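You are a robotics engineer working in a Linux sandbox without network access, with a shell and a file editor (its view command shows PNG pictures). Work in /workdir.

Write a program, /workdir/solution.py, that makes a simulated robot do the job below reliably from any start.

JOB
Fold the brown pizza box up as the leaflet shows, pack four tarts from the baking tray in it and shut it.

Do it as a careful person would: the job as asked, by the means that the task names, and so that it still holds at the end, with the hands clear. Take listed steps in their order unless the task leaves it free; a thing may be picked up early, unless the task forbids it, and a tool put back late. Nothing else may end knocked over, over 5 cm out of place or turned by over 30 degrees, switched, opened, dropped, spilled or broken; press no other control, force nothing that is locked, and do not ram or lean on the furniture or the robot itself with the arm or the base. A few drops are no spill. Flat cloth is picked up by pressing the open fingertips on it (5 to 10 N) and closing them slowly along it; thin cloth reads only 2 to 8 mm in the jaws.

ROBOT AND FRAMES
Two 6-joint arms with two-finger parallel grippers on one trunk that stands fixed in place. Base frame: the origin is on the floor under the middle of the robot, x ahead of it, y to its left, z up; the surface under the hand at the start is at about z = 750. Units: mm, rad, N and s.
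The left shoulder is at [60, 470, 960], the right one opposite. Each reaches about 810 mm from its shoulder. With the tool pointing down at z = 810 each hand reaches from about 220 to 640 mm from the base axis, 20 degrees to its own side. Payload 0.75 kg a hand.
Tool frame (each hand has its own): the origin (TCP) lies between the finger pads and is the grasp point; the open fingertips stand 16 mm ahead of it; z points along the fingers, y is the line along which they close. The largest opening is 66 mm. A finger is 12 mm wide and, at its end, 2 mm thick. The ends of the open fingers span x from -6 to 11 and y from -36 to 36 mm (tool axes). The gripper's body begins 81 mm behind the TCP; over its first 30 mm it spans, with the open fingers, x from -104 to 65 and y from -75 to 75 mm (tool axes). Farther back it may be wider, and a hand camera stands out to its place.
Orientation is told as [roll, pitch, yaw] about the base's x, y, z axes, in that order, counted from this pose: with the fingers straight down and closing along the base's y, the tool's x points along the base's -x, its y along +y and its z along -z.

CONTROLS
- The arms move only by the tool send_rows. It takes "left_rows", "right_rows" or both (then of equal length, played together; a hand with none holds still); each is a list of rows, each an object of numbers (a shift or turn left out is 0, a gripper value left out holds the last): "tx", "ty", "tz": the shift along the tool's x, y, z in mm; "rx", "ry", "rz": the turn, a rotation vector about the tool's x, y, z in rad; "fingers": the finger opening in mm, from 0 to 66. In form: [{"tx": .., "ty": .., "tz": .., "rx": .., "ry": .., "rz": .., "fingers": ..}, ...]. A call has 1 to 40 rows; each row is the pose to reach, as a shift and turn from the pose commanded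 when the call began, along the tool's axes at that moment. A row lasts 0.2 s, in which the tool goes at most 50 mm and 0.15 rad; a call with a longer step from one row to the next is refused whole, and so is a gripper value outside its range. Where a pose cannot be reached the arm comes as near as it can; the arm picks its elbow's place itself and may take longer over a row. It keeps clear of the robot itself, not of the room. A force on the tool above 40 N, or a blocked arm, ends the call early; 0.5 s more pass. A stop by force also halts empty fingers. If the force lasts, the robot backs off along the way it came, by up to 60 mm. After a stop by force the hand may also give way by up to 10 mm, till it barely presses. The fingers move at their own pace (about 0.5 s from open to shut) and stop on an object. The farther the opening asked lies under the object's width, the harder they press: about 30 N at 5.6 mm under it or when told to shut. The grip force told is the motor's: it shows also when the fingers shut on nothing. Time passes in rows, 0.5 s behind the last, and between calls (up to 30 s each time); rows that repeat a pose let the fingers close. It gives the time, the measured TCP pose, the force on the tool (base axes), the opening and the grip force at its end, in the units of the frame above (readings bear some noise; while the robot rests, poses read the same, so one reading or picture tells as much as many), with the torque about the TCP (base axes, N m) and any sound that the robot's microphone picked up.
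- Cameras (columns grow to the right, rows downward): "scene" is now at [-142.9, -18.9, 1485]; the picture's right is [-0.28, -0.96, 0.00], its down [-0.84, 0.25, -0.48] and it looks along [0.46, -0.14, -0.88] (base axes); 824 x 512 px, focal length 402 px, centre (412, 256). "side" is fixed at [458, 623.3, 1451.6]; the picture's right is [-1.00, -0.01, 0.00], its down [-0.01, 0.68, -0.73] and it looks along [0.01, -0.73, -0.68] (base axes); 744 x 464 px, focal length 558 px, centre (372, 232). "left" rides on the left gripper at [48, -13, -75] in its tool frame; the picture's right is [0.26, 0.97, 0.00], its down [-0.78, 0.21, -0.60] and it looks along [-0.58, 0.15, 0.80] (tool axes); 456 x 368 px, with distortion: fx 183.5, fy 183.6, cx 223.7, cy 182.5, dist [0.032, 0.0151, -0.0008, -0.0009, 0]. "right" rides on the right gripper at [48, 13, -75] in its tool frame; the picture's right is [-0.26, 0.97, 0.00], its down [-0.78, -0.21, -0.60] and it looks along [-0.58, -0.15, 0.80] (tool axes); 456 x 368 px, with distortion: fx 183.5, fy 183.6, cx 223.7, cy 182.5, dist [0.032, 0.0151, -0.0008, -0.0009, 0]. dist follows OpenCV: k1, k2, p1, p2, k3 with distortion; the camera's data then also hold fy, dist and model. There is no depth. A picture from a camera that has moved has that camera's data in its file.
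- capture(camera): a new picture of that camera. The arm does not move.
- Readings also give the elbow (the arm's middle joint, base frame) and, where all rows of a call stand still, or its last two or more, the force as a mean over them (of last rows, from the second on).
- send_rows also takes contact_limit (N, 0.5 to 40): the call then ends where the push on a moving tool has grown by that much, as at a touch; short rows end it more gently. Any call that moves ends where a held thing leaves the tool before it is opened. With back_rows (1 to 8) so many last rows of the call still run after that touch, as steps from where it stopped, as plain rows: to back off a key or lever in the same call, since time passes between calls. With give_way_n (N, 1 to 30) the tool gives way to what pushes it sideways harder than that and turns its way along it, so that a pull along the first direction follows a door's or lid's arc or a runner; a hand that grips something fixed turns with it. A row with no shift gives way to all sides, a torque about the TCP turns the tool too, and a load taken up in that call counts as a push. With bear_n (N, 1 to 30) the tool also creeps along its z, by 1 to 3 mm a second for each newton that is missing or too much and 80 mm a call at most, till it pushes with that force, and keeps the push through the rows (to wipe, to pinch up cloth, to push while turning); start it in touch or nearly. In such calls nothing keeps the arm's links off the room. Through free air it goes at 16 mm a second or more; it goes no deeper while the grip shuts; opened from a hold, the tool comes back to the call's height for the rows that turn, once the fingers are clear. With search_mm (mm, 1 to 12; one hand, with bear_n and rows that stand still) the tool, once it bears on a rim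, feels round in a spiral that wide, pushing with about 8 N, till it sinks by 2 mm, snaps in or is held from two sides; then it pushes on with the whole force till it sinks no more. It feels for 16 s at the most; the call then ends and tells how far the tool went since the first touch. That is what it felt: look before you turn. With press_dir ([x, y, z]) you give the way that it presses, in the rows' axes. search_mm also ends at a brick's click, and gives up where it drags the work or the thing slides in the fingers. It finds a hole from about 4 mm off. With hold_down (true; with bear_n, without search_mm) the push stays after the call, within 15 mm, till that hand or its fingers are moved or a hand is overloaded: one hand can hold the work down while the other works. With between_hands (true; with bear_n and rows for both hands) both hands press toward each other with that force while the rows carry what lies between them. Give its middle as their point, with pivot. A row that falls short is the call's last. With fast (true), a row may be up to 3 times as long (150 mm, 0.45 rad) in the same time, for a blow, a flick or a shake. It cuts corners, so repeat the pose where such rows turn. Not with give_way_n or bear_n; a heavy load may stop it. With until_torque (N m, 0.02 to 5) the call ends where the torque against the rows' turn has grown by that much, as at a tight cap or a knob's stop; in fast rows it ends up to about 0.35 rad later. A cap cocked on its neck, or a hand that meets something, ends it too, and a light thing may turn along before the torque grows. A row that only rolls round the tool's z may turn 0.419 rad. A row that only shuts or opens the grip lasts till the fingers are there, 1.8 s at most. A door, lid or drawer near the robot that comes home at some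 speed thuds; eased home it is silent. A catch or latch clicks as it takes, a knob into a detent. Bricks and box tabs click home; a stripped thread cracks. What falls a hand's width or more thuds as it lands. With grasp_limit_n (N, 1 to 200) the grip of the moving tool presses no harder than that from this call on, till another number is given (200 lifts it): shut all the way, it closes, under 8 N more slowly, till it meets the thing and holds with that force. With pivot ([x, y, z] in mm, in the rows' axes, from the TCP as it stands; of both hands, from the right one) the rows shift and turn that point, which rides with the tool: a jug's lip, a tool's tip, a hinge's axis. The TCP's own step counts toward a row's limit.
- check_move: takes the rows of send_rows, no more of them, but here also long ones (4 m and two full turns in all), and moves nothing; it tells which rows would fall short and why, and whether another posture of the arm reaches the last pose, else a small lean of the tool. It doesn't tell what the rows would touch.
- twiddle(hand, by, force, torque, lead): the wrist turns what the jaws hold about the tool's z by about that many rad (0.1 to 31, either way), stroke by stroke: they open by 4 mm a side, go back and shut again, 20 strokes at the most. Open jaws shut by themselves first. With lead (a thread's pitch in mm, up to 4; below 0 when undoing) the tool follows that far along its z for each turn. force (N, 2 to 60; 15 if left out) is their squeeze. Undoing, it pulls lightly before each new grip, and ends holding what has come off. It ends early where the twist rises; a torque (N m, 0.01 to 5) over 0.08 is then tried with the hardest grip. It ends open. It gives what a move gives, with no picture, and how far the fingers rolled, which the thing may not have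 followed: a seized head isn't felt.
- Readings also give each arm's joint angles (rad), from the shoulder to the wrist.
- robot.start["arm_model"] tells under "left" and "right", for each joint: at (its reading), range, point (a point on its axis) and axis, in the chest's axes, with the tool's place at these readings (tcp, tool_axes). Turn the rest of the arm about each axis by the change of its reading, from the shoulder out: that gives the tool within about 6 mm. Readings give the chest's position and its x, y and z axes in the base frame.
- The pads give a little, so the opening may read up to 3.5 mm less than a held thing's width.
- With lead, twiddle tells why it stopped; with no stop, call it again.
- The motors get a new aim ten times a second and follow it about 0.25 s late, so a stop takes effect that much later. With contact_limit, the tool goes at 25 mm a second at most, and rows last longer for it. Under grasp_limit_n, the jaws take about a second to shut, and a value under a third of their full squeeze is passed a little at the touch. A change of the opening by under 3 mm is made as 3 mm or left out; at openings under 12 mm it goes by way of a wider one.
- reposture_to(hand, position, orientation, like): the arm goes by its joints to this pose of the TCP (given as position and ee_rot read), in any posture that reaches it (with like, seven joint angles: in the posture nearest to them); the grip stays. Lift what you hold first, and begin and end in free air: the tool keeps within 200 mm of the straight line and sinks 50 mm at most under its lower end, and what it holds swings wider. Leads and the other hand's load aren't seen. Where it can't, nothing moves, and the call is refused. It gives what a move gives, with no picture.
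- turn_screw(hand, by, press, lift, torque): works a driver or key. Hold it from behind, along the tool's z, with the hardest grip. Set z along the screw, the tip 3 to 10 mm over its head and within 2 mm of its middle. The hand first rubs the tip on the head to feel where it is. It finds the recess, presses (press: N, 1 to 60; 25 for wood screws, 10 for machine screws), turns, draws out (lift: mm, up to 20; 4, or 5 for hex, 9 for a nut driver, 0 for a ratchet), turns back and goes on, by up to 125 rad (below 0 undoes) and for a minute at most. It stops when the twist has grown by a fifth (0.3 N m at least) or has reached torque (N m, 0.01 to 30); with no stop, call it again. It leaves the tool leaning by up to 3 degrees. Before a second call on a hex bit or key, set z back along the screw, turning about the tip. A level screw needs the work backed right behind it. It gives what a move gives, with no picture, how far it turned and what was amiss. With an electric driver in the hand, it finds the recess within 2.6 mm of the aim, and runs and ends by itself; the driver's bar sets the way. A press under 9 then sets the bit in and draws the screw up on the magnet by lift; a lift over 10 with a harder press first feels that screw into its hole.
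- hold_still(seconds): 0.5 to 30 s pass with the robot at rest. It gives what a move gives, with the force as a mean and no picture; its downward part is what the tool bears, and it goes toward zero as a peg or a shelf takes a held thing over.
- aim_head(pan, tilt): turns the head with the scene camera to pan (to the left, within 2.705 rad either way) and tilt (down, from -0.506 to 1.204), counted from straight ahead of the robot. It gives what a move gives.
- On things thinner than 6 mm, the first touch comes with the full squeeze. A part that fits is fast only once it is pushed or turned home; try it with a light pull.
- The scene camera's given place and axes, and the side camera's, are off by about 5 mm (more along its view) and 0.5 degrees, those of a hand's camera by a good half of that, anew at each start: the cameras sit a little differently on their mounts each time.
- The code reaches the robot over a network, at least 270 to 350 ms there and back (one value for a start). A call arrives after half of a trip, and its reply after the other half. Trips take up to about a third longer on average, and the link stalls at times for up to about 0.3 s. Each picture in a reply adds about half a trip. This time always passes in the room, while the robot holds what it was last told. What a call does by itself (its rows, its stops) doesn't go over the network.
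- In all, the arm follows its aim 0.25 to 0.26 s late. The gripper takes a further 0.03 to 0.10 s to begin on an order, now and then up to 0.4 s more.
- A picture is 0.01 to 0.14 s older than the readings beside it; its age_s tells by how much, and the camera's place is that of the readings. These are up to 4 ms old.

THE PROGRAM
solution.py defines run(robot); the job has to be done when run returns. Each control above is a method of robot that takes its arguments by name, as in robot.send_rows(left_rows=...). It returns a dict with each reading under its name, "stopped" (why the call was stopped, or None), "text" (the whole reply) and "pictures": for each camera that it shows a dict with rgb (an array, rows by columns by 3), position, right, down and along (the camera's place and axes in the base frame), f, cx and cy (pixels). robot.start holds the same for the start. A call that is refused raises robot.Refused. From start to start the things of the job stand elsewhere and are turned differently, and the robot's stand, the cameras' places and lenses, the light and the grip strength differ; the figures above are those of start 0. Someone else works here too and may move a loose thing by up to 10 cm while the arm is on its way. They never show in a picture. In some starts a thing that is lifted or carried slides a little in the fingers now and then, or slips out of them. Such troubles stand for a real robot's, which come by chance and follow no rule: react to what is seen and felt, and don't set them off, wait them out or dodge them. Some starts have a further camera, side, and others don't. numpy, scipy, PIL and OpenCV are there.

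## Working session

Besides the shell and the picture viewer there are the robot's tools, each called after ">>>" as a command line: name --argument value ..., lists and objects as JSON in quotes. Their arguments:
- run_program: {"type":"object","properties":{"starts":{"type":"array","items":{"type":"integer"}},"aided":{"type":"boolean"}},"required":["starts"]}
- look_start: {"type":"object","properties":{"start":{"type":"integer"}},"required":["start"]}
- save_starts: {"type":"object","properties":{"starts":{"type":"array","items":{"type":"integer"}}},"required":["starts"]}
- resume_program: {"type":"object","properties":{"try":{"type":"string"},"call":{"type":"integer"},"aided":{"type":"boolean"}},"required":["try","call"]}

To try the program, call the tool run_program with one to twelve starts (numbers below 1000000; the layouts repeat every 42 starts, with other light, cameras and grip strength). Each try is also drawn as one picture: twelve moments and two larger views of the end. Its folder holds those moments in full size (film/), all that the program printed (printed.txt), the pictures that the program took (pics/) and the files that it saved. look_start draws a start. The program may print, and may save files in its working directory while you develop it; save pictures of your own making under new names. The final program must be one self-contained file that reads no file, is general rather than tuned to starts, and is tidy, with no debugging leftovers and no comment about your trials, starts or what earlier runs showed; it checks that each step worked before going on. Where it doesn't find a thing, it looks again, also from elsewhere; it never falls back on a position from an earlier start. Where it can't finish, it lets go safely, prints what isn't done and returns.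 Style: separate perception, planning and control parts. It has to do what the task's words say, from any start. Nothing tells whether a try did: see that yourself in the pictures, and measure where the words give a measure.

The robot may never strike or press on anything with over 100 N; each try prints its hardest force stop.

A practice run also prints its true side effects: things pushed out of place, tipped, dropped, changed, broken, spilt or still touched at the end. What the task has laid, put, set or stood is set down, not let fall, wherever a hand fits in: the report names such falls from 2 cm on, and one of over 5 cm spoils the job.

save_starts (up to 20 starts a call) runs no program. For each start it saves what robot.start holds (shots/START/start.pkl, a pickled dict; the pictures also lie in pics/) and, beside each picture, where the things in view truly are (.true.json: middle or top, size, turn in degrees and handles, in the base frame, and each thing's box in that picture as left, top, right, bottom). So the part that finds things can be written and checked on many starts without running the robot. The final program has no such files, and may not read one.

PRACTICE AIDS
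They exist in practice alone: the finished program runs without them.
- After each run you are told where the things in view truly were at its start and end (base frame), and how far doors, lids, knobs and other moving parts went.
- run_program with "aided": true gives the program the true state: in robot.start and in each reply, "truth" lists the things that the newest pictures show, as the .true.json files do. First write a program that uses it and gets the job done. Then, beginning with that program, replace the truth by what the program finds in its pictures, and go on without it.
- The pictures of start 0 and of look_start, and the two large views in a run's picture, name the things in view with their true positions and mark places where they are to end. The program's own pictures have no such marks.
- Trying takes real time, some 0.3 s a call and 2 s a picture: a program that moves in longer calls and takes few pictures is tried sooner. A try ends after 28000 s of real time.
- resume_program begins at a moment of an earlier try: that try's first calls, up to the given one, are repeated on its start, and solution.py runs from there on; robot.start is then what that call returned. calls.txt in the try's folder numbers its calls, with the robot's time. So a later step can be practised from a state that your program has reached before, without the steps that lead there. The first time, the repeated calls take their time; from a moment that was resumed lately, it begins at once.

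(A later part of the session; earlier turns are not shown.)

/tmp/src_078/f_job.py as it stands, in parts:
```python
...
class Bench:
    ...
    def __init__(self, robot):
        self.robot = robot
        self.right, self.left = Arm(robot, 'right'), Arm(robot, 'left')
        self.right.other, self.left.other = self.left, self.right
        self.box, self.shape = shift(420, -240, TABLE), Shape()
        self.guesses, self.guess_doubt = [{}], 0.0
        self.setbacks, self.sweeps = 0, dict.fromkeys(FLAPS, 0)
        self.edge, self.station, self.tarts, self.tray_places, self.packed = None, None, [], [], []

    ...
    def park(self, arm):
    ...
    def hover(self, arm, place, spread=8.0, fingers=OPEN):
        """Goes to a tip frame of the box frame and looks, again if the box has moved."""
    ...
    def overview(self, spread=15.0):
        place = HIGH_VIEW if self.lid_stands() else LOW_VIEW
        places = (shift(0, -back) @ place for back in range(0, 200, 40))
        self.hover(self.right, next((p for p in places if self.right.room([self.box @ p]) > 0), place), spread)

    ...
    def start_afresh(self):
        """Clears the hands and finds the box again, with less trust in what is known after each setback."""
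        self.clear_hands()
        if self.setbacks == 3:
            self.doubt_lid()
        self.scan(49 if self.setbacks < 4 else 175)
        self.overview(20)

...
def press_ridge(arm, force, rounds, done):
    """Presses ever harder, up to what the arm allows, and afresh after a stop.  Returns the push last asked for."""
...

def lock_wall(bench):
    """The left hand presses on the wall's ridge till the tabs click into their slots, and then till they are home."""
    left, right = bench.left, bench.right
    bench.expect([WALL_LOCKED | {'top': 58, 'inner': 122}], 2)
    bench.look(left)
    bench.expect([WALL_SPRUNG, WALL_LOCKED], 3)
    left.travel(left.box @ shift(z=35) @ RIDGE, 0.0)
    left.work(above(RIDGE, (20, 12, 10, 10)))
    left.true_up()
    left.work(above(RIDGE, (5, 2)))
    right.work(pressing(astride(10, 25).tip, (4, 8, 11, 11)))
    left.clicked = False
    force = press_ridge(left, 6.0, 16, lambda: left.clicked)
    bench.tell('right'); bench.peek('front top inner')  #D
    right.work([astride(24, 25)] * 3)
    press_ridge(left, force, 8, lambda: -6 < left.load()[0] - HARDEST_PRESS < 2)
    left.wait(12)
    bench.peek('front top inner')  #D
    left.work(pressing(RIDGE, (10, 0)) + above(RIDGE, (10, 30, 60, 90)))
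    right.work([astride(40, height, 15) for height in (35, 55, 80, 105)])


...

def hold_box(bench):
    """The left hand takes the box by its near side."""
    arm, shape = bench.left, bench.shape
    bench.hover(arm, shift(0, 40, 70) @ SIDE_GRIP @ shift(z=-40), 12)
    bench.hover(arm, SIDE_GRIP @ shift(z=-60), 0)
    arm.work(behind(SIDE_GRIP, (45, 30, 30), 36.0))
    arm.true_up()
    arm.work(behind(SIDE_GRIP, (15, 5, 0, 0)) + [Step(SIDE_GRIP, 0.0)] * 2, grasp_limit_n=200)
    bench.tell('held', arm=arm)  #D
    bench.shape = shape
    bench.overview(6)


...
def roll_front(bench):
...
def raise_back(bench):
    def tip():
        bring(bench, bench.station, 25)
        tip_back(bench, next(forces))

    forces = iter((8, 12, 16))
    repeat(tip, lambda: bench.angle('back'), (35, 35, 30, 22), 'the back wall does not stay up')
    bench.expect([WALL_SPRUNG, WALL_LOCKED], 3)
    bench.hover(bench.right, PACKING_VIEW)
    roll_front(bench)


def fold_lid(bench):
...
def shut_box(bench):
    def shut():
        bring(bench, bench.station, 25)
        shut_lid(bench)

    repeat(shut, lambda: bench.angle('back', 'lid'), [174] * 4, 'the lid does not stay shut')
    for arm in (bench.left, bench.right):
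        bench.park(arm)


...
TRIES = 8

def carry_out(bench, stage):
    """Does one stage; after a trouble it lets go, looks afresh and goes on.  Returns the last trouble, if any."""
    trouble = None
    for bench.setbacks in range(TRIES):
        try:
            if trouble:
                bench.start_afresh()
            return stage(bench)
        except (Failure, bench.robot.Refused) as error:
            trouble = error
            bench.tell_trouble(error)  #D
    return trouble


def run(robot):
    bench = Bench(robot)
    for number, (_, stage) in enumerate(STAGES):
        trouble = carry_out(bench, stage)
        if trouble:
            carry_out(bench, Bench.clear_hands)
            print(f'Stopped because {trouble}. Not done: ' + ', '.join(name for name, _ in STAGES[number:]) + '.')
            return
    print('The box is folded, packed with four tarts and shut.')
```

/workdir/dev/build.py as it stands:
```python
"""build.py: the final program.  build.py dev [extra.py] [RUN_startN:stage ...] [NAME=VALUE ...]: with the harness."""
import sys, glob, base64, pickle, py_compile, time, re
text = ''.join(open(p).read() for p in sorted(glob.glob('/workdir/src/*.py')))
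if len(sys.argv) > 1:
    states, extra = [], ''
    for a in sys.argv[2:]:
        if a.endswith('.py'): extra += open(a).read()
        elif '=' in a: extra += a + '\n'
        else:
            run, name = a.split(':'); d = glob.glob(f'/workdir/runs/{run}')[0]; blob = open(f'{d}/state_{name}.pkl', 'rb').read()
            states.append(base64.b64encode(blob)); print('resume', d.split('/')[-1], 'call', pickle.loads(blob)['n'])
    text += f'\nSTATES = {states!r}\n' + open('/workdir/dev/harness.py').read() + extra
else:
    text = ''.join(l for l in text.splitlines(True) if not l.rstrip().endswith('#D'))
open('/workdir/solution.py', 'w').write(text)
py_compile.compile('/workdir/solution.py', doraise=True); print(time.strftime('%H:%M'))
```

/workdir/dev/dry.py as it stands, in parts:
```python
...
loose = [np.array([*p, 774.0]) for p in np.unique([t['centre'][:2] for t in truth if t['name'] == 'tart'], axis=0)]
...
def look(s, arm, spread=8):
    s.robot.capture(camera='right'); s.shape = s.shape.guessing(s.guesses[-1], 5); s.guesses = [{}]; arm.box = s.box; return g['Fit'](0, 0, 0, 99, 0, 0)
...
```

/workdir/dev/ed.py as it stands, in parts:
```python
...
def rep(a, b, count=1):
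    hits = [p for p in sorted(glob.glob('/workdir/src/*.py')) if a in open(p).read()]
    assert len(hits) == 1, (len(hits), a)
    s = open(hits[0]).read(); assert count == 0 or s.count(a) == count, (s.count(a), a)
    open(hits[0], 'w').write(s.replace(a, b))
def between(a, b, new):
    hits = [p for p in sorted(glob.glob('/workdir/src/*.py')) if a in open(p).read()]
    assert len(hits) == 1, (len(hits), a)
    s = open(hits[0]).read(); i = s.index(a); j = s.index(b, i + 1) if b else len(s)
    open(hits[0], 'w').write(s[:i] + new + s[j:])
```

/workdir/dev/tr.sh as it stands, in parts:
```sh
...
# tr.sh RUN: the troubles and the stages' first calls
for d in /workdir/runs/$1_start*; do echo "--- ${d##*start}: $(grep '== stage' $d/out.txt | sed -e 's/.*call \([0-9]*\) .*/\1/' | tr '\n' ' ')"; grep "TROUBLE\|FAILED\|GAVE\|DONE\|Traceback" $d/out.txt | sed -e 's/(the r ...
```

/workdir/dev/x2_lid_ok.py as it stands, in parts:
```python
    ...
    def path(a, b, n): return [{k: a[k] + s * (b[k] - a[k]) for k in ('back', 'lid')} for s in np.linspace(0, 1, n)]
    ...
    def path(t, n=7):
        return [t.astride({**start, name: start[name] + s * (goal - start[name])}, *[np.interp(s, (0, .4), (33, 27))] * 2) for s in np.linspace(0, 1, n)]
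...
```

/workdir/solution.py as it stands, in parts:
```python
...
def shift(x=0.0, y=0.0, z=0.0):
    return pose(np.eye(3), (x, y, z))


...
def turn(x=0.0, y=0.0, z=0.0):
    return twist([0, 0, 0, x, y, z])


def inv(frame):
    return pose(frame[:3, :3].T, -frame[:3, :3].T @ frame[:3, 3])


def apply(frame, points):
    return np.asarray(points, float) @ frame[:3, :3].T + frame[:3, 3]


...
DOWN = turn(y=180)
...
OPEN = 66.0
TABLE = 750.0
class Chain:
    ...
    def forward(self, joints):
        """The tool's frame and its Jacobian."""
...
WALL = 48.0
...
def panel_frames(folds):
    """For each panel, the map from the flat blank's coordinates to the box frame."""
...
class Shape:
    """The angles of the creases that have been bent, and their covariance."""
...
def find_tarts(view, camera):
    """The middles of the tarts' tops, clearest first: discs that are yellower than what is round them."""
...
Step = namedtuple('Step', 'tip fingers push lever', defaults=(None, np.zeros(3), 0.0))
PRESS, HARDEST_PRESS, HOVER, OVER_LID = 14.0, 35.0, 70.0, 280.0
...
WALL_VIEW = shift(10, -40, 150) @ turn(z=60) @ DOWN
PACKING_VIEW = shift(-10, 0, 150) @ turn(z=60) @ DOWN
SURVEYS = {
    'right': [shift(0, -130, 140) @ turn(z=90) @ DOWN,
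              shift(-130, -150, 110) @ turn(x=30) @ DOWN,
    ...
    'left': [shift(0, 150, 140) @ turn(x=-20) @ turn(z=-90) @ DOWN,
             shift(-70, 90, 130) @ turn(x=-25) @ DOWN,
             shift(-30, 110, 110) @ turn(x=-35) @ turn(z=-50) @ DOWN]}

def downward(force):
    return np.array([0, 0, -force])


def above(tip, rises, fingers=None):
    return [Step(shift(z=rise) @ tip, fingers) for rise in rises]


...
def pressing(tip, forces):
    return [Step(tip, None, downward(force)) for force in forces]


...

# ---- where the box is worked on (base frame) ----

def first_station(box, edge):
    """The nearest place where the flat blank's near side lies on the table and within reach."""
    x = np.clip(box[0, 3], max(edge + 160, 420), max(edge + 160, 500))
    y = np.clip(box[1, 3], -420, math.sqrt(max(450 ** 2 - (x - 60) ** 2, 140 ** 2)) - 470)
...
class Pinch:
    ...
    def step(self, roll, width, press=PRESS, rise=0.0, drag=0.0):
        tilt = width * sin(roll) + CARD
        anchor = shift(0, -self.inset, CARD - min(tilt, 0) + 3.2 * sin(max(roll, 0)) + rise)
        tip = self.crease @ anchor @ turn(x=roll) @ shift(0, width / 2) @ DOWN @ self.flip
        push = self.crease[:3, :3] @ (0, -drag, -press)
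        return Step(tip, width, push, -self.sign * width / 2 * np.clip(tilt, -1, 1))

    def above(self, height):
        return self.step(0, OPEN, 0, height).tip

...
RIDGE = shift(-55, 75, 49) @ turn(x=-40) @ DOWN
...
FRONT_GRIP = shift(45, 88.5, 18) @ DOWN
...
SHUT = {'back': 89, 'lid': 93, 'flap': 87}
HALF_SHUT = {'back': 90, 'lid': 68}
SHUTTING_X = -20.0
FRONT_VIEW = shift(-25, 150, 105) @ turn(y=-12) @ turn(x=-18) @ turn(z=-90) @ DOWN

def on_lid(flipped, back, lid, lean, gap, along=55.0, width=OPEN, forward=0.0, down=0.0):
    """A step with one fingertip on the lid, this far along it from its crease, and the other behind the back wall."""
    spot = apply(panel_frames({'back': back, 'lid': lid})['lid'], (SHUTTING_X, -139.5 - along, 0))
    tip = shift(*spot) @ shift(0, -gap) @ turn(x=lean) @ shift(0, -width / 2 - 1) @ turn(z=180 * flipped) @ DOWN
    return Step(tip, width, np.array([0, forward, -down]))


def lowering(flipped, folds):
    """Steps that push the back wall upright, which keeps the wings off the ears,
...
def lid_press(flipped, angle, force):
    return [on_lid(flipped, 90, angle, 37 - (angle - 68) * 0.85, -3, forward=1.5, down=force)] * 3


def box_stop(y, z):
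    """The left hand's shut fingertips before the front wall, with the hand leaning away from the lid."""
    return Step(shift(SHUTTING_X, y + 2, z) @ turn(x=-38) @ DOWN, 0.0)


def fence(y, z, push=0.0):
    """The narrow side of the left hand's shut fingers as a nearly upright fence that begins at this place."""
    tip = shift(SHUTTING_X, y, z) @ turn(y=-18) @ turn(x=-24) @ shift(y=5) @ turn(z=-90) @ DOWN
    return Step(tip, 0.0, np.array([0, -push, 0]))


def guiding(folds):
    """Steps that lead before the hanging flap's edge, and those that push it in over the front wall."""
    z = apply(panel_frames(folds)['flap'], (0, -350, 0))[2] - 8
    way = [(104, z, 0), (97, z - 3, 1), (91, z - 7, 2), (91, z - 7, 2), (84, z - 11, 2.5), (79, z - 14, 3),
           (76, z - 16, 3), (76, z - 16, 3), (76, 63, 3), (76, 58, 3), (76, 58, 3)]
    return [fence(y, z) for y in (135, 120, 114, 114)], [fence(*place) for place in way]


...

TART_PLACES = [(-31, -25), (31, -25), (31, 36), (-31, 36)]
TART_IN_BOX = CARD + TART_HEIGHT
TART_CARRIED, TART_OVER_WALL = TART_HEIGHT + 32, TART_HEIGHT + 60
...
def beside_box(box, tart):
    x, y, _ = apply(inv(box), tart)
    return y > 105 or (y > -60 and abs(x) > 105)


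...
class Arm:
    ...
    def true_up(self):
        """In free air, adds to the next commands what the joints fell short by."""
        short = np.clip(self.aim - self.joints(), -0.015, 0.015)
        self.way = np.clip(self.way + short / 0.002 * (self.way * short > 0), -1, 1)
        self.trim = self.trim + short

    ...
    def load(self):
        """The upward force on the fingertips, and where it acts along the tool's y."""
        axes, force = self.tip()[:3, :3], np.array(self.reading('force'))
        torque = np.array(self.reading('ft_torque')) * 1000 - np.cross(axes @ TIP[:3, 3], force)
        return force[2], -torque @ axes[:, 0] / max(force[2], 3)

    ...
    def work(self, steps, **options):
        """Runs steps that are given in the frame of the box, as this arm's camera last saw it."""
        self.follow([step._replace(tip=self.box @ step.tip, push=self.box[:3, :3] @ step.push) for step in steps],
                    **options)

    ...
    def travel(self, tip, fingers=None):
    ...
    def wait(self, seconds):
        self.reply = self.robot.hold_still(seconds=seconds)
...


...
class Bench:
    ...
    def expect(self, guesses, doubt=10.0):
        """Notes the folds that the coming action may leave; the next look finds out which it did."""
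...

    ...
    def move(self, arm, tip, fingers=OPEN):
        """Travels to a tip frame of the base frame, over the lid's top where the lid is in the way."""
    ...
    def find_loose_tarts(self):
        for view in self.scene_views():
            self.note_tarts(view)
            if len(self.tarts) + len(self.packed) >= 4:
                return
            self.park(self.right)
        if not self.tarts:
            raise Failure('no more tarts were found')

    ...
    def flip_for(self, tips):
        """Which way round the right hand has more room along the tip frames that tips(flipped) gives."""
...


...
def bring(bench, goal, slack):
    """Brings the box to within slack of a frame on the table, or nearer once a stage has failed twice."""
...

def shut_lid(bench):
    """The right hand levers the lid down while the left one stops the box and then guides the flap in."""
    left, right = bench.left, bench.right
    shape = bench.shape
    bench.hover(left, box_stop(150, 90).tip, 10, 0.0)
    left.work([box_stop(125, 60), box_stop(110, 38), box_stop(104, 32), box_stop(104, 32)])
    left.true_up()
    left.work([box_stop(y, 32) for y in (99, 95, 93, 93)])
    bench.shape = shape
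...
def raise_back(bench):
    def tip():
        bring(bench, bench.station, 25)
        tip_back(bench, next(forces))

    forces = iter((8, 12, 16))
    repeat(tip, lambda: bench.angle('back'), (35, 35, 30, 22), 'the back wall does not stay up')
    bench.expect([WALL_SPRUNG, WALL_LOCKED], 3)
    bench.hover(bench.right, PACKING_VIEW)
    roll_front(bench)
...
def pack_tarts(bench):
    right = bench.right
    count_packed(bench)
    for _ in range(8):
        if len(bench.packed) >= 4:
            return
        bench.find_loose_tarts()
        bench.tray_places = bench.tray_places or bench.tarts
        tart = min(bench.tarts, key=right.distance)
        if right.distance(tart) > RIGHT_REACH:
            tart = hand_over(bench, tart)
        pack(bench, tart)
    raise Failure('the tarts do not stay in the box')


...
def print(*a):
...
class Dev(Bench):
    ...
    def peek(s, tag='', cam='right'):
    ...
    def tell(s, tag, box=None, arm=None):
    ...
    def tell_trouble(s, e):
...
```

```bash
cd /workdir && grep -c "out of reach hand_over" runs/07*/out.txt | grep -v ":0"; grep -B3 -m1 "out of reach hand_over" runs/07*/out.txt | cut -c1-220 | head -8; for f in runs/07[2-8]_*/out.txt; do grep -h "TROUBLE" $f | sed -E 's/^[0-9]+ TROUBLE //; s/:[0-9]+//g; s/stopped in row [0-9]+ //; s/\(the readings.*commanded//; s/the commanded pose is [a-z ]*//; s/at [0-9]+ N//' | cut -c1-150 | grep -v start_afresh | grep -v shut_box| sort -u; done | sort | uniq -c | sort -rn | head -40
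```

```text
runs/074_start14/out.txt:6
runs/074_start14/out.txt-564 gripped tip [14 198 5] err [1 -1 -4] F [1 1 5] w44 g9
runs/074_start14/out.txt-570 lookR 107/18 s0 [344 -203 -3] z1 T[347 -200 -3] 
runs/074_start14/out.txt-571 packed [-29 -24] [30 35] [32 -31] [0.37, 0.27, 0.22, 0.21] T [-31 -25 13] [31 -32 13] [30 35 13] [23 307 14]
runs/074_start14/out.txt:573 TROUBLE a tart is out of reach hand_over:1819 < pack_tarts:1987
      9 the right arm was (right hand): the force on the tool passed its limit   pinch < crease < fold_sides
      4 the right arm was (right hand): the force on the tool passed its limit   prise < crease < fold_sides
      3 the right arm was (right hand): the force on the tool passed its limit    prise < crease < fold_sides
      3 the right arm was (right hand): the force on the tool passed its limit    pinch < crease < fold_sides
      3 a tart is not where it was seen pick < pack < pack_tarts
      2 the right arm was (right hand): the held thing left the tool; < pack < pack_tarts
      2 the left arm was (left hand): the force on the tool passed its limit   po turn_over < roll < roll_front
      2 the fingers missed a tart pick < pack < pack_tarts
      2 the box is not where it was expected look < look < hover < overview
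      2 a tart is not where it was seen pick < hand_over < pack_tarts
      1 the right arm was short of its goal travel < move < hover < overview < crease < fold_sides
      1 the right arm was short of its goal carry < bring < crease < fold_sides
      1 the right arm was (right hand): the force on the tool passed its limit  (the readings are from after the stop) (hand on the ot travel < move < hover <
      1 the right arm was (right hand): the force on the tool passed its limit   put < pack < pack_tarts
      1 the right arm was (right hand): the force on the tool passed its limit    prise < crease < crease_front
      1 the right arm was (right hand): the force on the tool passed its limit    pinch < crease < crease_front
      1 the right arm was (right hand): the force on the tool passed its limit    grip < pinch < crease < fold_sides
      1 the near back ear does not stay in fold_ears
      1 the left arm was short of its goal travel < move < park < clear_hands
      1 the left arm was (left hand): the force on the tool passed its limit  (the readings are from after the stop) (hand on the othe squeeze_wall < roll < r
      1 the left arm was (left hand): the force on the tool passed its limit   po lock_wall < roll < roll_front
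      1 the box or the tarts were not found scan
      1 the box is not where it was expected look < look < hover < twist_tab < fold_lid
      1 the box is not where it was expected look < look < hover < turn_over < roll < roll_front
      1 the box is not where it was expected look < look < hover < overview < twist_ear < twist < fold_ears
      1 the box is not where it was expected look < look < hover < overview < roll < roll_front
      1 the box is not where it was expected look < look < hover < overview < crease < fold_sides
      1 the back wall does not stay up raise_back
      1 a tart is out of reach hand_over < pack_tarts
```

```bash
cd /workdir && cat > /tmp/e2.py <<'EOF'
import sys; sys.path.insert(0, '/workdir/dev')
from ed import *
rep('''def lock_wall(bench):''', '''def over_ridge(arm):
    arm.travel(arm.box @ shift(z=35) @ RIDGE, 0.0)
    arm.work(above(RIDGE, (20, 12, 10, 10)))
    arm.true_up()
    arm.work(above(RIDGE, (5, 2)))


def press_home(arm, force):
    """Raises the push on the ridge from this force to the hardest, keeps it up a while and leaves."""
    press_ridge(arm, force, 10, lambda: -6 < arm.load()[0] - HARDEST_PRESS < 2)
    arm.wait(12)
    arm.work(pressing(RIDGE, (10, 0)) + above(RIDGE, (10, 30, 60, 90)))


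def lock_wall(bench):''')
rep('''    left.travel(left.box @ shift(z=35) @ RIDGE, 0.0)
    left.work(above(RIDGE, (20, 12, 10, 10)))
    left.true_up()
    left.work(above(RIDGE, (5, 2)))
    right.work(pressing(astride''', '''    over_ridge(left)
    right.work(pressing(astride''')
rep('''    press_ridge(left, force, 8, lambda: -6 < left.load()[0] - HARDEST_PRESS < 2)
    left.wait(12)
    bench.peek('front top inner')  #D
    left.work(pressing(RIDGE, (10, 0)) + above(RIDGE, (10, 30, 60, 90)))
''', '''    press_home(left, force)
    bench.peek('front top inner')  #D
''')
rep('''def hold_box(bench):''', '''def reseat_wall(bench):
    """Presses the front wall's tabs home again, as tipping the box draws them up a little."""
    bench.overview(6)
    bench.hover(bench.left, RIDGE_VIEW, 10)
    over_ridge(bench.left)
    press_home(bench.left, 6.0)
    bench.peek('front top inner')  #D
    bench.park(bench.left)


def hold_box(bench):''')
rep('''    bench.hover(bench.right, PACKING_VIEW)
    roll_front(bench)
''', '''    bench.hover(bench.right, PACKING_VIEW)
    roll_front(bench)
    reseat_wall(bench)
''')
rep('''PACKING_VIEW = shift(-10, 0, 150) @ turn(z=60) @ DOWN
''', '''PACKING_VIEW = shift(-10, 0, 150) @ turn(z=60) @ DOWN
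RIDGE_VIEW = shift(-70, 90, 130) @ turn(x=-25) @ DOWN
''')
rep('''             shift(-70, 90, 130) @ turn(x=-25) @ DOWN,
''', '''             RIDGE_VIEW,
''')
rep('''[174] * 4''', '''[170] * 4''')
rep('''    z = apply(panel_frames(folds)['flap'], (0, -350, 0))[2] - 8
''', '''    z = max(apply(panel_frames(folds)['flap'], (0, -350, 0))[2] - 8, WALL + 26)
''')
between('def carry_out(bench, stage):', 'def run(robot):', '''def carry_out(bench, stage):
    """Does one stage; after a trouble it lets go, looks afresh and goes on.  Returns the last trouble, if any."""
    trouble = None
    for bench.setbacks in range(TRIES):
        try:
            if trouble:
                bench.start_afresh()
            return stage(bench)
        except (Failure, bench.robot.Refused, ValueError) as error:
            trouble = error
            print(f'Setback: {trouble}.')
            bench.tell_trouble(error)  #D
    return trouble


''')
rep('''        self.box, self.shape = shift(420, -240, TABLE), Shape()''', '''        self.box, self.shape = SEARCH_MIDDLE, Shape()''')
rep('''# ---- where the box is worked on (base frame) ----
''', '''# ---- where the box is worked on (base frame) ----

SEARCH_MIDDLE = shift(420, -240, TABLE)  # the middle of the right hand's part of the table

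''')
EOF
python3 /tmp/e2.py; cat dev/ed.py; grep -n "def run" -B8 src/f_job.py | head -14; python3 dev/build.py dev && python3 dev/dry.py 3 | tail -3; python3 dev/build.py; awk 'length>120{print FILENAME": "FNR": "length}' solution.py; python3 -m pyflakes solution.py 2>&1 | head; wc -l solution.py
```

```text
import glob
def rep(a, b, count=1):
    hits = [p for p in sorted(glob.glob('/workdir/src/*.py')) if a in open(p).read()]
    assert len(hits) == 1, (len(hits), a)
    s = open(hits[0]).read(); assert count == 0 or s.count(a) == count, (s.count(a), a)
    open(hits[0], 'w').write(s.replace(a, b))
def between(a, b, new):
    hits = [p for p in sorted(glob.glob('/workdir/src/*.py')) if a in open(p).read()]
    assert len(hits) == 1, (len(hits), a)
    s = open(hits[0]).read(); i = s.index(a); j = s.index(b, i + 1) if b else len(s)
    open(hits[0], 'w').write(s[:i] + new + s[j:])
799-            return stage(bench)
800-        except (Failure, bench.robot.Refused, ValueError) as error:
801-            trouble = error
802-            print(f'Setback: {trouble}.')
803-            bench.tell_trouble(error)  #D
804-    return trouble
805-
806-
807:def run(robot):
07:15
3 sim time 1228
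07:15
solution.py: 767: 132
solution.py: 816: 122
solution.py: 870: 121
solution.py: 904: 121
solution.py: 1106: 122
solution.py: 1213: 121
solution.py: 1370: 121
python3.13: No module named pyflakes
2050 solution.py
```

```bash
cd /workdir && sed -i 's/WALL + 26)/WALL + 22)/' src/d_plan.py && awk 'length>120{print FNR": "$0}' solution.py; grep -nE "SC\b|tell|peek|tips\(|f0|#D|print\(" solution.py; python3 - <<'EOF'
import ast, re
src = open('/workdir/solution.py').read()
tree = ast.parse(src)
names = [n.name for n in ast.walk(tree) if isinstance(n, (ast.FunctionDef, ast.ClassDef))]
names += [t.id for n in tree.body if isinstance(n, ast.Assign) for tt in n.targets for t in ast.walk(tt) if isinstance(t, ast.Name)]
for c in [n for n in tree.body if isinstance(n, ast.ClassDef)]:
    names += [t.id for n in c.body if isinstance(n, ast.Assign) for tt in n.targets for t in ast.walk(tt) if isinstance(t, ast.Name)]
print('unused:', [n for n in set(names) if len(re.findall(r'\b' + n + r'\b', src)) < 2])
EOF
cat dev/dry.py | head -60
```

```text
767:         return [self.step(roll, OPEN, 0, rise) for rise in (4, 2, 0.5)] + [self.step(roll, OPEN, press) for press in (5, 10, PRESS)]
816:         """The hand eases off and rolls back before it lifts, as a steeply rolled fingertip may have dug into the card."""
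870:         return [Step(tip @ shift(z=-back), width) for width, back in ((30, 0), (36, 10), (42, 30), (55, 60), (OPEN, 90))]
904:     return [Step(hinge @ turn(x=angle) @ inv(hinge) @ FRONT_GRIP, None, downward(min(5, angle / 5))) for angle in angles]
1106:         """How far the command must lead the joints for their weight and for their friction, which grows with the load."""
1213:             options = {**options, 'press_dir': (way @ self.sent[:3, :3]).tolist(), 'bear_n': -options['bear_n'] * way[2]}
1370:         self.tarts = [tart for tart in find_tarts(view, view.frame) if beside_box(self.box, tart)][:4 - len(self.packed)]
1443:        """Which way round the right hand has more room along the tip frames that tips(flipped) gives."""
1444:        return max((False, True), key=lambda flip: min(self.right.room([self.box @ tip for tip in tips(flip)]), 0.5))
1505:def level_tips(arm, plan, roll):
1526:    roll = level_tips(arm, plan, plan.LEVEL)
2038:            print(f'Setback: {trouble}.')
2048:            print(f'Stopped because {trouble}. Not done: ' + ', '.join(name for name, _ in STAGES[number:]) + '.')
2050:    print('The box is folded, packed with four tarts and shut.')
unused: []
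"""Dry run of solution.py (dev build) against a kinematic stand-in to catch slips of the pen and poses out of reach."""
import pickle, sys, numpy as np, json, glob, os
g = {'DRY': 1}; exec(open('/workdir/solution.py').read(), g); shift, turn, apply, inv = (g[k] for k in ('shift', 'turn', 'apply', 'inv'))
S = sys.argv[1]; st = pickle.load(open('/workdir/shots/%s/start.pkl' % S, 'rb'))
truth = [t for f in glob.glob('/workdir/shots/%s/pics/*.true.json' % S) for t in json.load(open(f))['things']]
loose = [np.array([*p, 774.0]) for p in np.unique([t['centre'][:2] for t in truth if t['name'] == 'tart'], axis=0)]
rng = np.random.default_rng(int(S)); least = {}
class Fake:
    class Refused(Exception): pass
    def __init__(s):
        s.start = dict(st, truth=truth); s.t = 0; s.r = dict(s.start)
        s.K = {h: g['Chain'](st['arm_model'][h], np.array(st['chest position'])) for h in ('left', 'right')}
        s.q = {h: s.K[h].zero.copy() for h in s.K}; s.cmd = {h: s.K[h].tool for h in s.K}; s.w = {h: 66. for h in s.K}; s.tart = False
        if g.get('STATES'):
            for h, d in pickle.loads(g['base64'].b64decode(g['STATES'][0]))['arms'].items():
                s.K[h].__dict__.update(d['chain']); s.q[h] = d['aim']; s.cmd[h] = d['sent'] if d['sent'] is not None else s.K[h].tool
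    def reply(s):
        r = dict(s.r, stopped=None, text='click', time=s.t)
        for h in s.K:
            T = s.cmd[h]; r[h + '_position'] = T[:3, 3]; r[h + '_ee_rot'] = g['Rotation'].from_matrix((T @ g['DOWN'])[:3, :3]).as_euler('xyz')
            r[h + '_joint angles'] = np.insert(s.q[h], 2, 0); r[h + '_width'] = max(s.w[h], 50 * s.tart)
        return r
    def go(s, h, T):
        s.cmd[h] = T; s.q[h], miss = s.K[h].solve(T, s.q[h]); lo, hi = s.K[h].limits.T
        if miss > 1 or (s.q[h] < lo).any() or (s.q[h] > hi).any() or s.q[h][2] < 0.35 or abs(s.q[h][4]) < 0.1:
            where = ' '.join(f.name for f in g['traceback'].extract_stack() if f.filename == '<string>' and f.name not in ('run', 'exp', 'carry_out', 'call', 'send', 'follow', 'work', 'repeat', '<lambda>'))
            if where not in least: print(S, '!! edge', h, np.round(s.q[h], 2), '%.0f' % miss, where)
            least[where] = 1
    def reposture_to(s, hand, position, orientation, like=None):
        s.go(hand, g['pose'](g['Rotation'].from_euler('xyz', orientation).as_matrix() @ g['DOWN'][:3, :3], position)); s.t += 1.5; return s.reply()
    def send_rows(s, **k):
        if 'grasp_limit_n' in k: s.tart = k['grasp_limit_n'] < 6
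        for h in s.K:
            rows = k.get(h + '_rows'); A = s.cmd[h]; L = A
            for row in rows or []:
                T = A @ g['twist']([row['tx'], row['ty'], row['tz'], *np.degrees([row['rx'], row['ry'], row['rz']])])
                d = g['untwist'](g['inv'](L) @ T); assert np.linalg.norm(d[:3]) <= 50 and np.linalg.norm(d[3:]) <= 8.59, d
                assert 0 <= row.get('fingers', 0) <= 66, row
                s.go(h, T); L = T; s.w[h] = row.get('fingers', s.w[h]); s.t += .2
        s.t += .9; return s.reply()
    def capture(s, camera): s.t += .4; return {'pictures': {camera: s.start['pictures'][camera]}, 'text': ''}
    def hold_still(s, seconds): s.t += seconds; return s.reply()
    def aim_head(s, **k): return s.reply()
def look(s, arm, spread=8):
    s.robot.capture(camera='right'); s.shape = s.shape.guessing(s.guesses[-1], 5); s.guesses = [{}]; arm.box = s.box; return g['Fit'](0, 0, 0, 99, 0, 0)
B = g['Bench']; B.look = look
B.note_tarts = lambda s, view: setattr(s, 'tarts', list(loose))
g['find_tarts'] = lambda v, c: loose + inside
g['fit_tart'] = lambda v, c, m: m
inside = []
_put, _pick = g['put'], g['pick']
def pick(bench, arm, tart, lean):
    _pick(bench, arm, tart, lean); loose[:] = [t for t in loose if np.linalg.norm(t - tart) > 9]; arm.bench = bench
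def put(arm, way):
    _put(arm, way); t = (way[-1] @ shift(z=-14))[:3, 3]; (inside if arm.name == 'right' else loose).append(t); del arm.bench
    if len(sys.argv) > 2: print('put', arm.name, t.round())
g['put'], g['pick'] = put, pick
_p = g['print']
g['print'] = lambda *a: _p(S, *a) if len(sys.argv) > 2 or any(k in str(x) for x in a for k in ('Traceback', 'FAIL', 'TROUBLE')) else None
g['Arm'].correct_push = lambda *a: False
```

```bash
cd /workdir && cat > /tmp/e3.py <<'EOF'
import sys; sys.path.insert(0, '/workdir/dev')
from ed import *
rep('''        return [self.step(roll, OPEN, 0, rise) for rise in (4, 2, 0.5)] + [self.step(roll, OPEN, press) for press in (5, 10, PRESS)]''',
'''        return ([self.step(roll, OPEN, 0, rise) for rise in (4, 2, 0.5)]
                + [self.step(roll, OPEN, press) for press in (5, 10, PRESS)])''')
rep('''"""The hand eases off and rolls back before it lifts, as a steeply rolled fingertip may have dug into the card."""''',
    '''"""The hand eases off and rolls back before it lifts, as a steeply rolled tip may have dug into the card."""''')
rep('''        return [Step(tip @ shift(z=-back), width) for width, back in ((30, 0), (36, 10), (42, 30), (55, 60), (OPEN, 90))]''',
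'''        way = ((30, 0), (36, 10), (42, 30), (55, 60), (OPEN, 90))
        return [Step(tip @ shift(z=-back), width) for width, back in way]''')
rep('''    return [Step(hinge @ turn(x=angle) @ inv(hinge) @ FRONT_GRIP, None, downward(min(5, angle / 5))) for angle in angles]''',
'''    return [Step(hinge @ turn(x=angle) @ inv(hinge) @ FRONT_GRIP, None, downward(min(5, angle / 5)))
            for angle in angles]''')
rep('''"""How far the command must lead the joints for their weight and for their friction, which grows with the load."""''',
    '''"""How far the command must lead the joints for their weight and their friction, which grows with the load."""''')
rep('''            options = {**options, 'press_dir': (way @ self.sent[:3, :3]).tolist(), 'bear_n': -options['bear_n'] * way[2]}''',
'''            options = options | {'press_dir': (way @ self.sent[:3, :3]).tolist(), 'bear_n': -options['bear_n'] * way[2]}''')
rep('''        self.tarts = [tart for tart in find_tarts(view, view.frame) if beside_box(self.box, tart)][:4 - len(self.packed)]''',
'''        loose = [tart for tart in find_tarts(view, view.frame) if beside_box(self.box, tart)]
        self.tarts = loose[:max(TARTS - len(self.packed), 0)]''')
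rep('''if len(self.tarts) + len(self.packed) >= 4:''', '''if len(self.tarts) + len(self.packed) >= TARTS:''')
rep('''        if len(bench.packed) >= 4:''', '''        if len(bench.packed) >= TARTS:''')
rep('''TART_PLACES = [(-31, -25), (31, -25), (31, 36), (-31, 36)]
''', '''TARTS = 4
TART_PLACES = [(-31, -25), (31, -25), (31, 36), (-31, 36)]
''')
rep('''HALF_SHUT = {'back': 90, 'lid': 68}
''', '''HALF_SHUT = {'back': 90, 'lid': 68}
LID_SPRUNG = [{'back': 46, 'lid': 40}, {'back': 60, 'lid': 55}, {'back': 80, 'lid': 70}]
''')
between('def shut_lid(bench):', '\n\n# =====', '''def stop_box(bench):
    """The left hand sets its fingertips before the front wall, so that the box cannot slide forward."""
    arm, shape = bench.left, bench.shape
    bench.hover(arm, box_stop(150, 90).tip, 10, 0.0)
    arm.work([box_stop(125, 60), box_stop(110, 38), box_stop(104, 32), box_stop(104, 32)])
    arm.true_up()
    arm.work([box_stop(y, 32) for y in (99, 95, 93, 93)])
    bench.shape = shape
    bench.overview(6)


def lower_lid(bench, flipped):
    """The right hand levers the lid down till its flap hangs before the front wall, and keeps it there."""
    arm, steps = bench.right, lowering(flipped, bench.folds)
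    bench.move(arm, arm.box @ shift(0, -55, 60) @ steps[0].tip)
    arm.work([Step(shift(0, -5 - 0.8 * rise, rise) @ steps[0].tip, steps[0].fingers) for rise in (40, 20, 0, 0)])
    arm.true_up()
    bench.expect(LID_SPRUNG)
    arm.work(steps, contact_limit=22)
    arm.work(lid_press(flipped, 68, 3))
    bench.tell('lowered'); bench.peek('back lid flap fw nw top', 'left')  #D


def tuck_flap(bench, flipped):
    """The left hand bends the flap in over the front wall, and the right one presses it down behind that wall."""
    left, right = bench.left, bench.right
    left.work([box_stop(102, 32), box_stop(120, 38), box_stop(145, 60), box_stop(160, 100)])
    left.travel(left.box @ FRONT_VIEW, OPEN)
    bench.expect([HALF_SHUT])
    bench.look(left, 5)
    bench.expect(LID_SPRUNG + [SHUT])
    near, push = guiding(bench.folds)
    left.work(near)
    left.true_up()
    left.work(push)
    bench.tell('guided', arm=left); bench.peek('back lid flap fw nw top', 'left')  #D
    right.work(lid_press(flipped, 76, 4) + lid_press(flipped, 80, 6) + lid_press(flipped, 82, 9) * 2)
    right.work(lid_press(flipped, 82, 13) * 2)
    bench.tell('harder'); bench.peek('back lid flap fw nw top', 'left')  #D
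    left.work([fence(*place) for place in ((76, 63, 3), (76, 70, 2), (80, 74, 0), (95, 78), (120, 90))]
              + [Step(FRONT_VIEW, OPEN)] * 3)
    bench.tell('left'); bench.peek('back lid flap fw nw top', 'left')  #D


def press_lid(bench, flipped):
    """The right hand presses the lid home and leaves it; the left one sees whether it stays."""
    arm = bench.right
    arm.work(lid_press(flipped, 86, 5) + lid_press(flipped, 90, 6) + lid_press(flipped, 90, 9) * 2)
    bench.tell('home')  #D
    end = on_lid(flipped, 90, 90, 18, 0).tip
    arm.work([Step(shift(0, y, z) @ end) for y, z in ((0, 3), (-3, 10), (-12, 30), (-30, 70), (-40, 120))])
    arm.wait(5)
    bench.look(bench.left, 5)
''')
rep('''        bring(bench, bench.station, 25)
        shut_lid(bench)
''', '''        bring(bench, bench.station, 25)
        stop_box(bench)
        flipped = bench.flip_for(lambda flip: [step.tip for step in lowering(flip, bench.folds)])
        lower_lid(bench, flipped)
        tuck_flap(bench, flipped)
        press_lid(bench, flipped)
''')
EOF
python3 /tmp/e3.py; python3 dev/build.py dev && python3 dev/dry.py 3 | tail -3;  python3 dev/dry.py 12 | tail -3; python3 dev/build.py; awk 'length>120{print FNR": "length}' solution.py; rm -rf /tmp/src_079; cp -r src /tmp/src_079; cp solution.py /tmp/solution_079.py; grep -n "def shut_box" -A22 solution.py
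```

```text
07:16
3 sim time 1225
12 sim time 1152
07:16
2028:def shut_box(bench):
2029-    def shut():
2030-        bring(bench, bench.station, 25)
2031-        stop_box(bench)
2032-        flipped = bench.flip_for(lambda flip: [step.tip for step in lowering(flip, bench.folds)])
2033-        lower_lid(bench, flipped)
2034-        tuck_flap(bench, flipped)
2035-        press_lid(bench, flipped)
2036-
2037-    repeat(shut, lambda: bench.angle('back', 'lid'), [170] * 4, 'the lid does not stay shut')
2038-    for arm in (bench.left, bench.right):
2039-        bench.park(arm)
2040-
2041-
2042-STAGES = [('finding the box', find_things), ('folding the sides', fold_sides), ('folding the ears', fold_ears),
2043-          ('creasing the front wall', crease_front), ('rolling the front wall over', roll_front),
2044-          ('raising the back wall', raise_back), ('folding the lid', fold_lid),
2045-          ('packing the tarts', pack_tarts), ('shutting the box', shut_box)]
2046-TRIES = 8
2047-
2048-
2049-def carry_out(bench, stage):
2050-    """Does one stage; after a trouble it lets go, looks afresh and goes on.  Returns the last trouble, if any."""
```

>>> run_program --starts '[20,21,22,23,24,25,26,27,28,29,30,31]'

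```text
start 20: the program ran to its end; ended at 1944 s after 812 calls; force stops 3, the hardest at 42 N; side effects: none; picture: runs/079_start20/film.png
truly, at the start (base frame, mm): brown pizza box middle [403.0, -201.0, 751.0], turned 153.0 degrees; tart middle [370.0, 91.0, 764.0], turned 28.0 degrees; brown pizza box inside top [402.0, -203.0, 753.0], turned 153.0 degrees; tart middle [331.0, 165.0, 764.0], turned 128.0 degrees; tart middle [445.0, 130.0, 764.0], turned 78.0 degrees; tart middle [406.0, 204.0, 764.0], turned 178.0 degrees; baking tray middle [388.0, 147.0, 754.0], turned 28.0 degrees; brown pizza box right side middle [304.0, -151.0, 751.0], turned to 0.0 degrees (shut 90.0, open 0.0); brown pizza box right front ear middle [358.0, -46.0, 751.0], turned to -0.0 degrees (shut 90.0, open 0.0); brown pizza box right back ear middle [252.0, -253.0, 751.0], turned to 0.0 degrees (shut 90.0, open 0.0); brown pizza box front wall middle [456.0, -98.0, 751.0], turned to -0.0 degrees (shut 90.0, open 0.0); brown pizza box back wall middle [350.0, -304.0, 751.0], turned to -0.0 degrees (shut 90.0, open 0.0); brown pizza box wall top middle [468.0, -74.0, 751.0], turned to -0.0 degrees (shut 90.0, open 0.0); brown pizza box inner wall middle [480.0, -50.0, 751.0], turned to 0.0 degrees (shut 90.0, open 0.0); brown pizza box left side middle [502.0, -252.0, 751.0], turned to 0.0 degrees (shut 90.0, open 0.0); brown pizza box right lid wing middle [209.0, -360.0, 751.0], turned to 0.0 degrees (shut 90.0, open 0.0)
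truly, at the end (base frame, mm): brown pizza box middle [359.0, -220.0, 751.0], turned 178.0 degrees; tart middle [329.0, -242.0, 763.0], turned 9.0 degrees; brown pizza box inside top [359.0, -222.0, 753.0], turned 178.0 degrees; tart middle [388.0, -248.0, 763.0], turned -163.0 degrees; tart middle [393.0, -183.0, 763.0], turned 50.0 degrees; tart middle [333.0, -181.0, 763.0], turned 144.0 degrees; red towel middle [366.0, 440.0, 771.0], its own corners [[396.0, 491.0, 751.0], [410.0, 377.0, 751.0], [364.0, 402.0, 787.0], [339.0, 546.0, 751.0]], 27% lying open; baking tray middle [388.0, 147.0, 754.0], turned 28.0 degrees; brown pizza box right back ear middle [297.0, -307.0, 776.0], turned to 89.4 degrees (shut 90.0, open 0.0); brown pizza box back wall middle [356.0, -313.0, 776.0], turned to 87.4 degrees (shut 90.0, open 0.0); brown pizza box left back ear middle [416.0, -311.0, 776.0], turned to 89.4 degrees (shut 90.0, open 0.0); brown pizza box lid middle [359.0, -227.0, 798.0], turned to 93.8 degrees (shut 90.0, open 0.0)
truly, parts that move: brown pizza box right side turns from 90 (shut) to 0 (open) degrees: 0 at the start, 0 to 143.3 on the way, 89.5 at the end; brown pizza box right front ear turns from 90 (shut) to 0 (open) degrees: -0 at the start, -20 to 139.1 on the way, 89.6 at the end; brown pizza box right back ear turns from 90 (shut) to 0 (open) degrees: 0 at the start, -20 to 140.3 on the way, 89.4 at the end; brown pizza box front wall turns from 90 (shut) to 0 (open) degrees: -0 at the start, -0.8 to 90.6 on the way, 89.4 at the end; brown pizza box back wall turns from 90 (shut) to 0 (open) degrees: -0 at the start, -3.3 to 90.5 on the way, 87.4 at the end; brown pizza box wall top turns from 90 (shut) to 0 (open) degrees: -0 at the start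, -0.1 to 94.5 on the way, 90.9 at the end; brown pizza box inner wall turns from 90 (shut) to 0 (open) degrees: 0 at the start, 0 to 146.4 on the way, 88.8 at the end; brown pizza box left side turns from 90 (shut) to 0 (open) degrees: 0 at the start, 0 to 135.7 on the way, 89.4 at the end
Setback: the right arm was stopped in row 11 (right hand): the force on the tool passed its limit at 40 N (the readings are from after the stop); the commanded pose is now the measured one.
Setback: the box is not where it was expected.
Setback: the box is not where it was expected.
Setback: the box is not where it was expected.
The box is folded, packed with four tarts and shut.

start 21: the program ran to its end; ended at 1589 s after 668 calls; force stops 0; side effects: none; picture: runs/079_start21/film.png
truly, at the start (base frame, mm): brown pizza box middle [302.0, -155.0, 751.0], turned -169.0 degrees; tart middle [372.0, 148.0, 764.0], turned -24.0 degrees; brown pizza box inside top [303.0, -156.0, 753.0], turned -169.0 degrees; tart middle [456.0, 157.0, 764.0], turned -74.0 degrees; tart middle [363.0, 231.0, 764.0], turned -124.0 degrees; tart middle [447.0, 240.0, 764.0], turned -174.0 degrees; brown pizza box front wall middle [281.0, -41.0, 751.0], turned to -0.0 degrees (shut 90.0, open 0.0); brown pizza box left front ear middle [389.0, -19.0, 751.0], turned to -0.0 degrees (shut 90.0, open 0.0); brown pizza box left side middle [411.0, -134.0, 751.0], turned to 0.0 degrees (shut 90.0, open 0.0); brown pizza box wall top middle [276.0, -14.0, 751.0], turned to -0.0 degrees (shut 90.0, open 0.0); brown pizza box inner wall middle [271.0, 13.0, 751.0], turned to 0.0 degrees (shut 90.0, open 0.0); brown pizza box right side middle [194.0, -175.0, 751.0],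 turned to 0.0 degrees (shut 90.0, open 0.0); baking tray middle [409.0, 194.0, 754.0], turned -174.0 degrees; brown pizza box left back ear middle [432.0, -248.0, 751.0], turned to 0.0 degrees (shut 90.0, open 0.0); brown pizza box back wall middle [324.0, -268.0, 751.0], turned to -0.0 degrees (shut 90.0, open 0.0); brown pizza box right back ear middle [215.0, -288.0, 751.0], turned to 0.0 degrees (shut 90.0, open 0.0)
truly, at the end (base frame, mm): brown pizza box middle [359.0, -204.0, 751.0], turned 178.0 degrees; tart middle [329.0, -228.0, 763.0], turned -46.0 degrees; brown pizza box inside top [359.0, -206.0, 753.0], turned 178.0 degrees; tart middle [388.0, -230.0, 763.0], turned -14.0 degrees; tart middle [392.0, -166.0, 763.0], turned -154.0 degrees; tart middle [331.0, -164.0, 763.0], turned 147.0 degrees; red towel middle [316.0, 540.0, 771.0], its own corners [[346.0, 591.0, 751.0], [360.0, 477.0, 751.0], [314.0, 502.0, 787.0], [289.0, 646.0, 751.0]], 27% lying open; baking tray middle [409.0, 194.0, 754.0], turned -174.0 degrees; brown pizza box right back ear middle [297.0, -290.0, 775.0], turned to 89.4 degrees (shut 90.0, open 0.0); brown pizza box back wall middle [356.0, -296.0, 776.0], turned to 87.5 degrees (shut 90.0, open 0.0); brown pizza box left back ear middle [416.0, -294.0, 776.0], turned to 89.4 degrees (shut 90.0, open 0.0); square bowl middle [710.0, 330.0, 921.0], turned -90.0 degrees; square bowl middle [732.0, 458.0, 922.0], turned -108.0 degrees
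truly, parts that move: brown pizza box front wall turns from 90 (shut) to 0 (open) degrees: -0 at the start, -0.4 to 90.6 on the way, 89.4 at the end; brown pizza box left front ear turns from 90 (shut) to 0 (open) degrees: -0 at the start, -5 to 146 on the way, 89.6 at the end; brown pizza box left side turns from 90 (shut) to 0 (open) degrees: 0 at the start, 0 to 138 on the way, 89.5 at the end; brown pizza box wall top turns from 90 (shut) to 0 (open) degrees: -0 at the start, -0.1 to 95.1 on the way, 92.1 at the end; brown pizza box inner wall turns from 90 (shut) to 0 (open) degrees: 0 at the start, -0.1 to 155.5 on the way, 87.9 at the end; brown pizza box right side turns from 90 (shut) to 0 (open) degrees: 0 at the start, 0 to 140.6 on the way, 89.9 at the end; brown pizza box left back ear turns from 90 (shut) to 0 (open) degrees: 0 at the start, -5.2 to 146.4 on the way, 89.4 at the end; brown pizza box back wall turns from 90 (shut) to 0 (open) degrees: -0 at the start, -2 to 90.5 on the way, 87.5 at the end
The box is folded, packed with four tarts and shut.

start 22: the program ran to its end; ended at 252 s after 127 calls; force stops 0; side effects: none; picture: runs/079_start22/film.png
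truly, at the start (base frame, mm): brown pizza box middle [324.0, -253.0, 751.0], turned 159.0 degrees; tart middle [325.0, 127.0, 764.0], turned 35.0 degrees; brown pizza box inside top [323.0, -254.0, 753.0], turned 159.0 degrees; tart middle [277.0, 196.0, 764.0], turned 135.0 degrees; tart middle [394.0, 175.0, 764.0], turned 85.0 degrees; tart middle [346.0, 244.0, 764.0], turned -175.0 degrees; baking tray middle [335.0, 186.0, 754.0], turned 35.0 degrees; brown pizza box front wall middle [366.0, -145.0, 751.0], turned to -0.0 degrees (shut 90.0, open 0.0); brown pizza box wall top middle [376.0, -119.0, 751.0], turned to -0.0 degrees (shut 90.0, open 0.0); brown pizza box inner wall middle [386.0, -94.0, 751.0], turned to 0.0 degrees (shut 90.0, open 0.0); brown pizza box right front ear middle [263.0, -103.0, 751.0], turned to -0.0 degrees (shut 90.0, open 0.0); brown pizza box right side middle [221.0, -213.0, 751.0], turned to 0.0 degrees (shut 90.0, open 0.0); brown pizza box left front ear middle [469.0, -183.0, 751.0], turned to -0.0 degrees (shut 90.0, open 0.0); brown pizza box left side middle [427.0, -293.0, 751.0], turned to 0.0 degrees (shut 90.0, open 0.0); brown pizza box back wall middle [282.0, -361.0, 751.0], turned to -0.0 degrees (shut 90.0, open 0.0); brown pizza box right back ear middle [179.0, -320.0, 751.0], turned to 0.0 degrees (shut 90.0, open 0.0)
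truly, at the end (base frame, mm): brown pizza box middle [324.0, -253.0, 751.0], turned 159.0 degrees; tart middle [325.0, 127.0, 764.0], turned 35.0 degrees; brown pizza box inside top [323.0, -254.0, 753.0], turned 159.0 degrees; tart middle [277.0, 196.0, 764.0], turned 135.0 degrees; tart middle [394.0, 175.0, 764.0], turned 85.0 degrees; tart middle [346.0, 244.0, 764.0], turned -175.0 degrees; red towel middle [316.0, 440.0, 771.0], its own corners [[346.0, 491.0, 751.0], [360.0, 377.0, 751.0], [314.0, 402.0, 787.0], [289.0, 546.0, 751.0]], 27% lying open; brown pizza box lid flap middle [204.0, -562.0, 751.0], turned to 0.0 degrees (shut 90.0, open 0.0); brown pizza box left lid wing middle [335.0, -503.0, 751.0], turned to 0.0 degrees (shut 90.0, open 0.0); brown pizza box lid middle [242.0, -464.0, 751.0], turned to -0.0 degrees (shut 90.0, open 0.0); baking tray middle [335.0, 186.0, 754.0], turned 35.0 degrees; brown pizza box left back ear middle [385.0, -400.0, 751.0], turned to 0.0 degrees (shut 90.0, open 0.0); brown pizza box back wall middle [282.0, -361.0, 751.0], turned to -0.0 degrees (shut 90.0, open 0.0); brown pizza box left side middle [427.0, -293.0, 751.0], turned to 0.0 degrees (shut 90.0, open 0.0)
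truly, parts that move: brown pizza box front wall turns from 90 (shut) to 0 (open) degrees: -0 at the start, -0 to -0 on the way, -0 at the end; brown pizza box wall top turns from 90 (shut) to 0 (open) degrees: -0 at the start, -0 to -0 on the way, -0 at the end; brown pizza box inner wall turns from 90 (shut) to 0 (open) degrees: 0 at the start, 0 to 0 on the way, 0 at the end; brown pizza box right front ear turns from 90 (shut) to 0 (open) degrees: -0 at the start, -0 to -0 on the way, -0 at the end; brown pizza box right side turns from 90 (shut) to 0 (open) degrees: 0 at the start, 0 to 0 on the way, 0 at the end; brown pizza box left front ear turns from 90 (shut) to 0 (open) degrees: -0 at the start, -0 to -0 on the way, -0 at the end; brown pizza box left side turns from 90 (shut) to 0 (open) degrees: 0 at the start, 0 to 0 on the way, 0 at the end; brown pizza box back wall turns from 90 (shut) to 0 (open) degrees: -0 at the start, -0 to -0 on the way, -0 at the end
Setback: the right arm was short of its goal.
Setback: the right arm was short of its goal.
Setback: the right arm was short of its goal.
Setback: the right arm was short of its goal.
Setback: the right arm was short of its goal.
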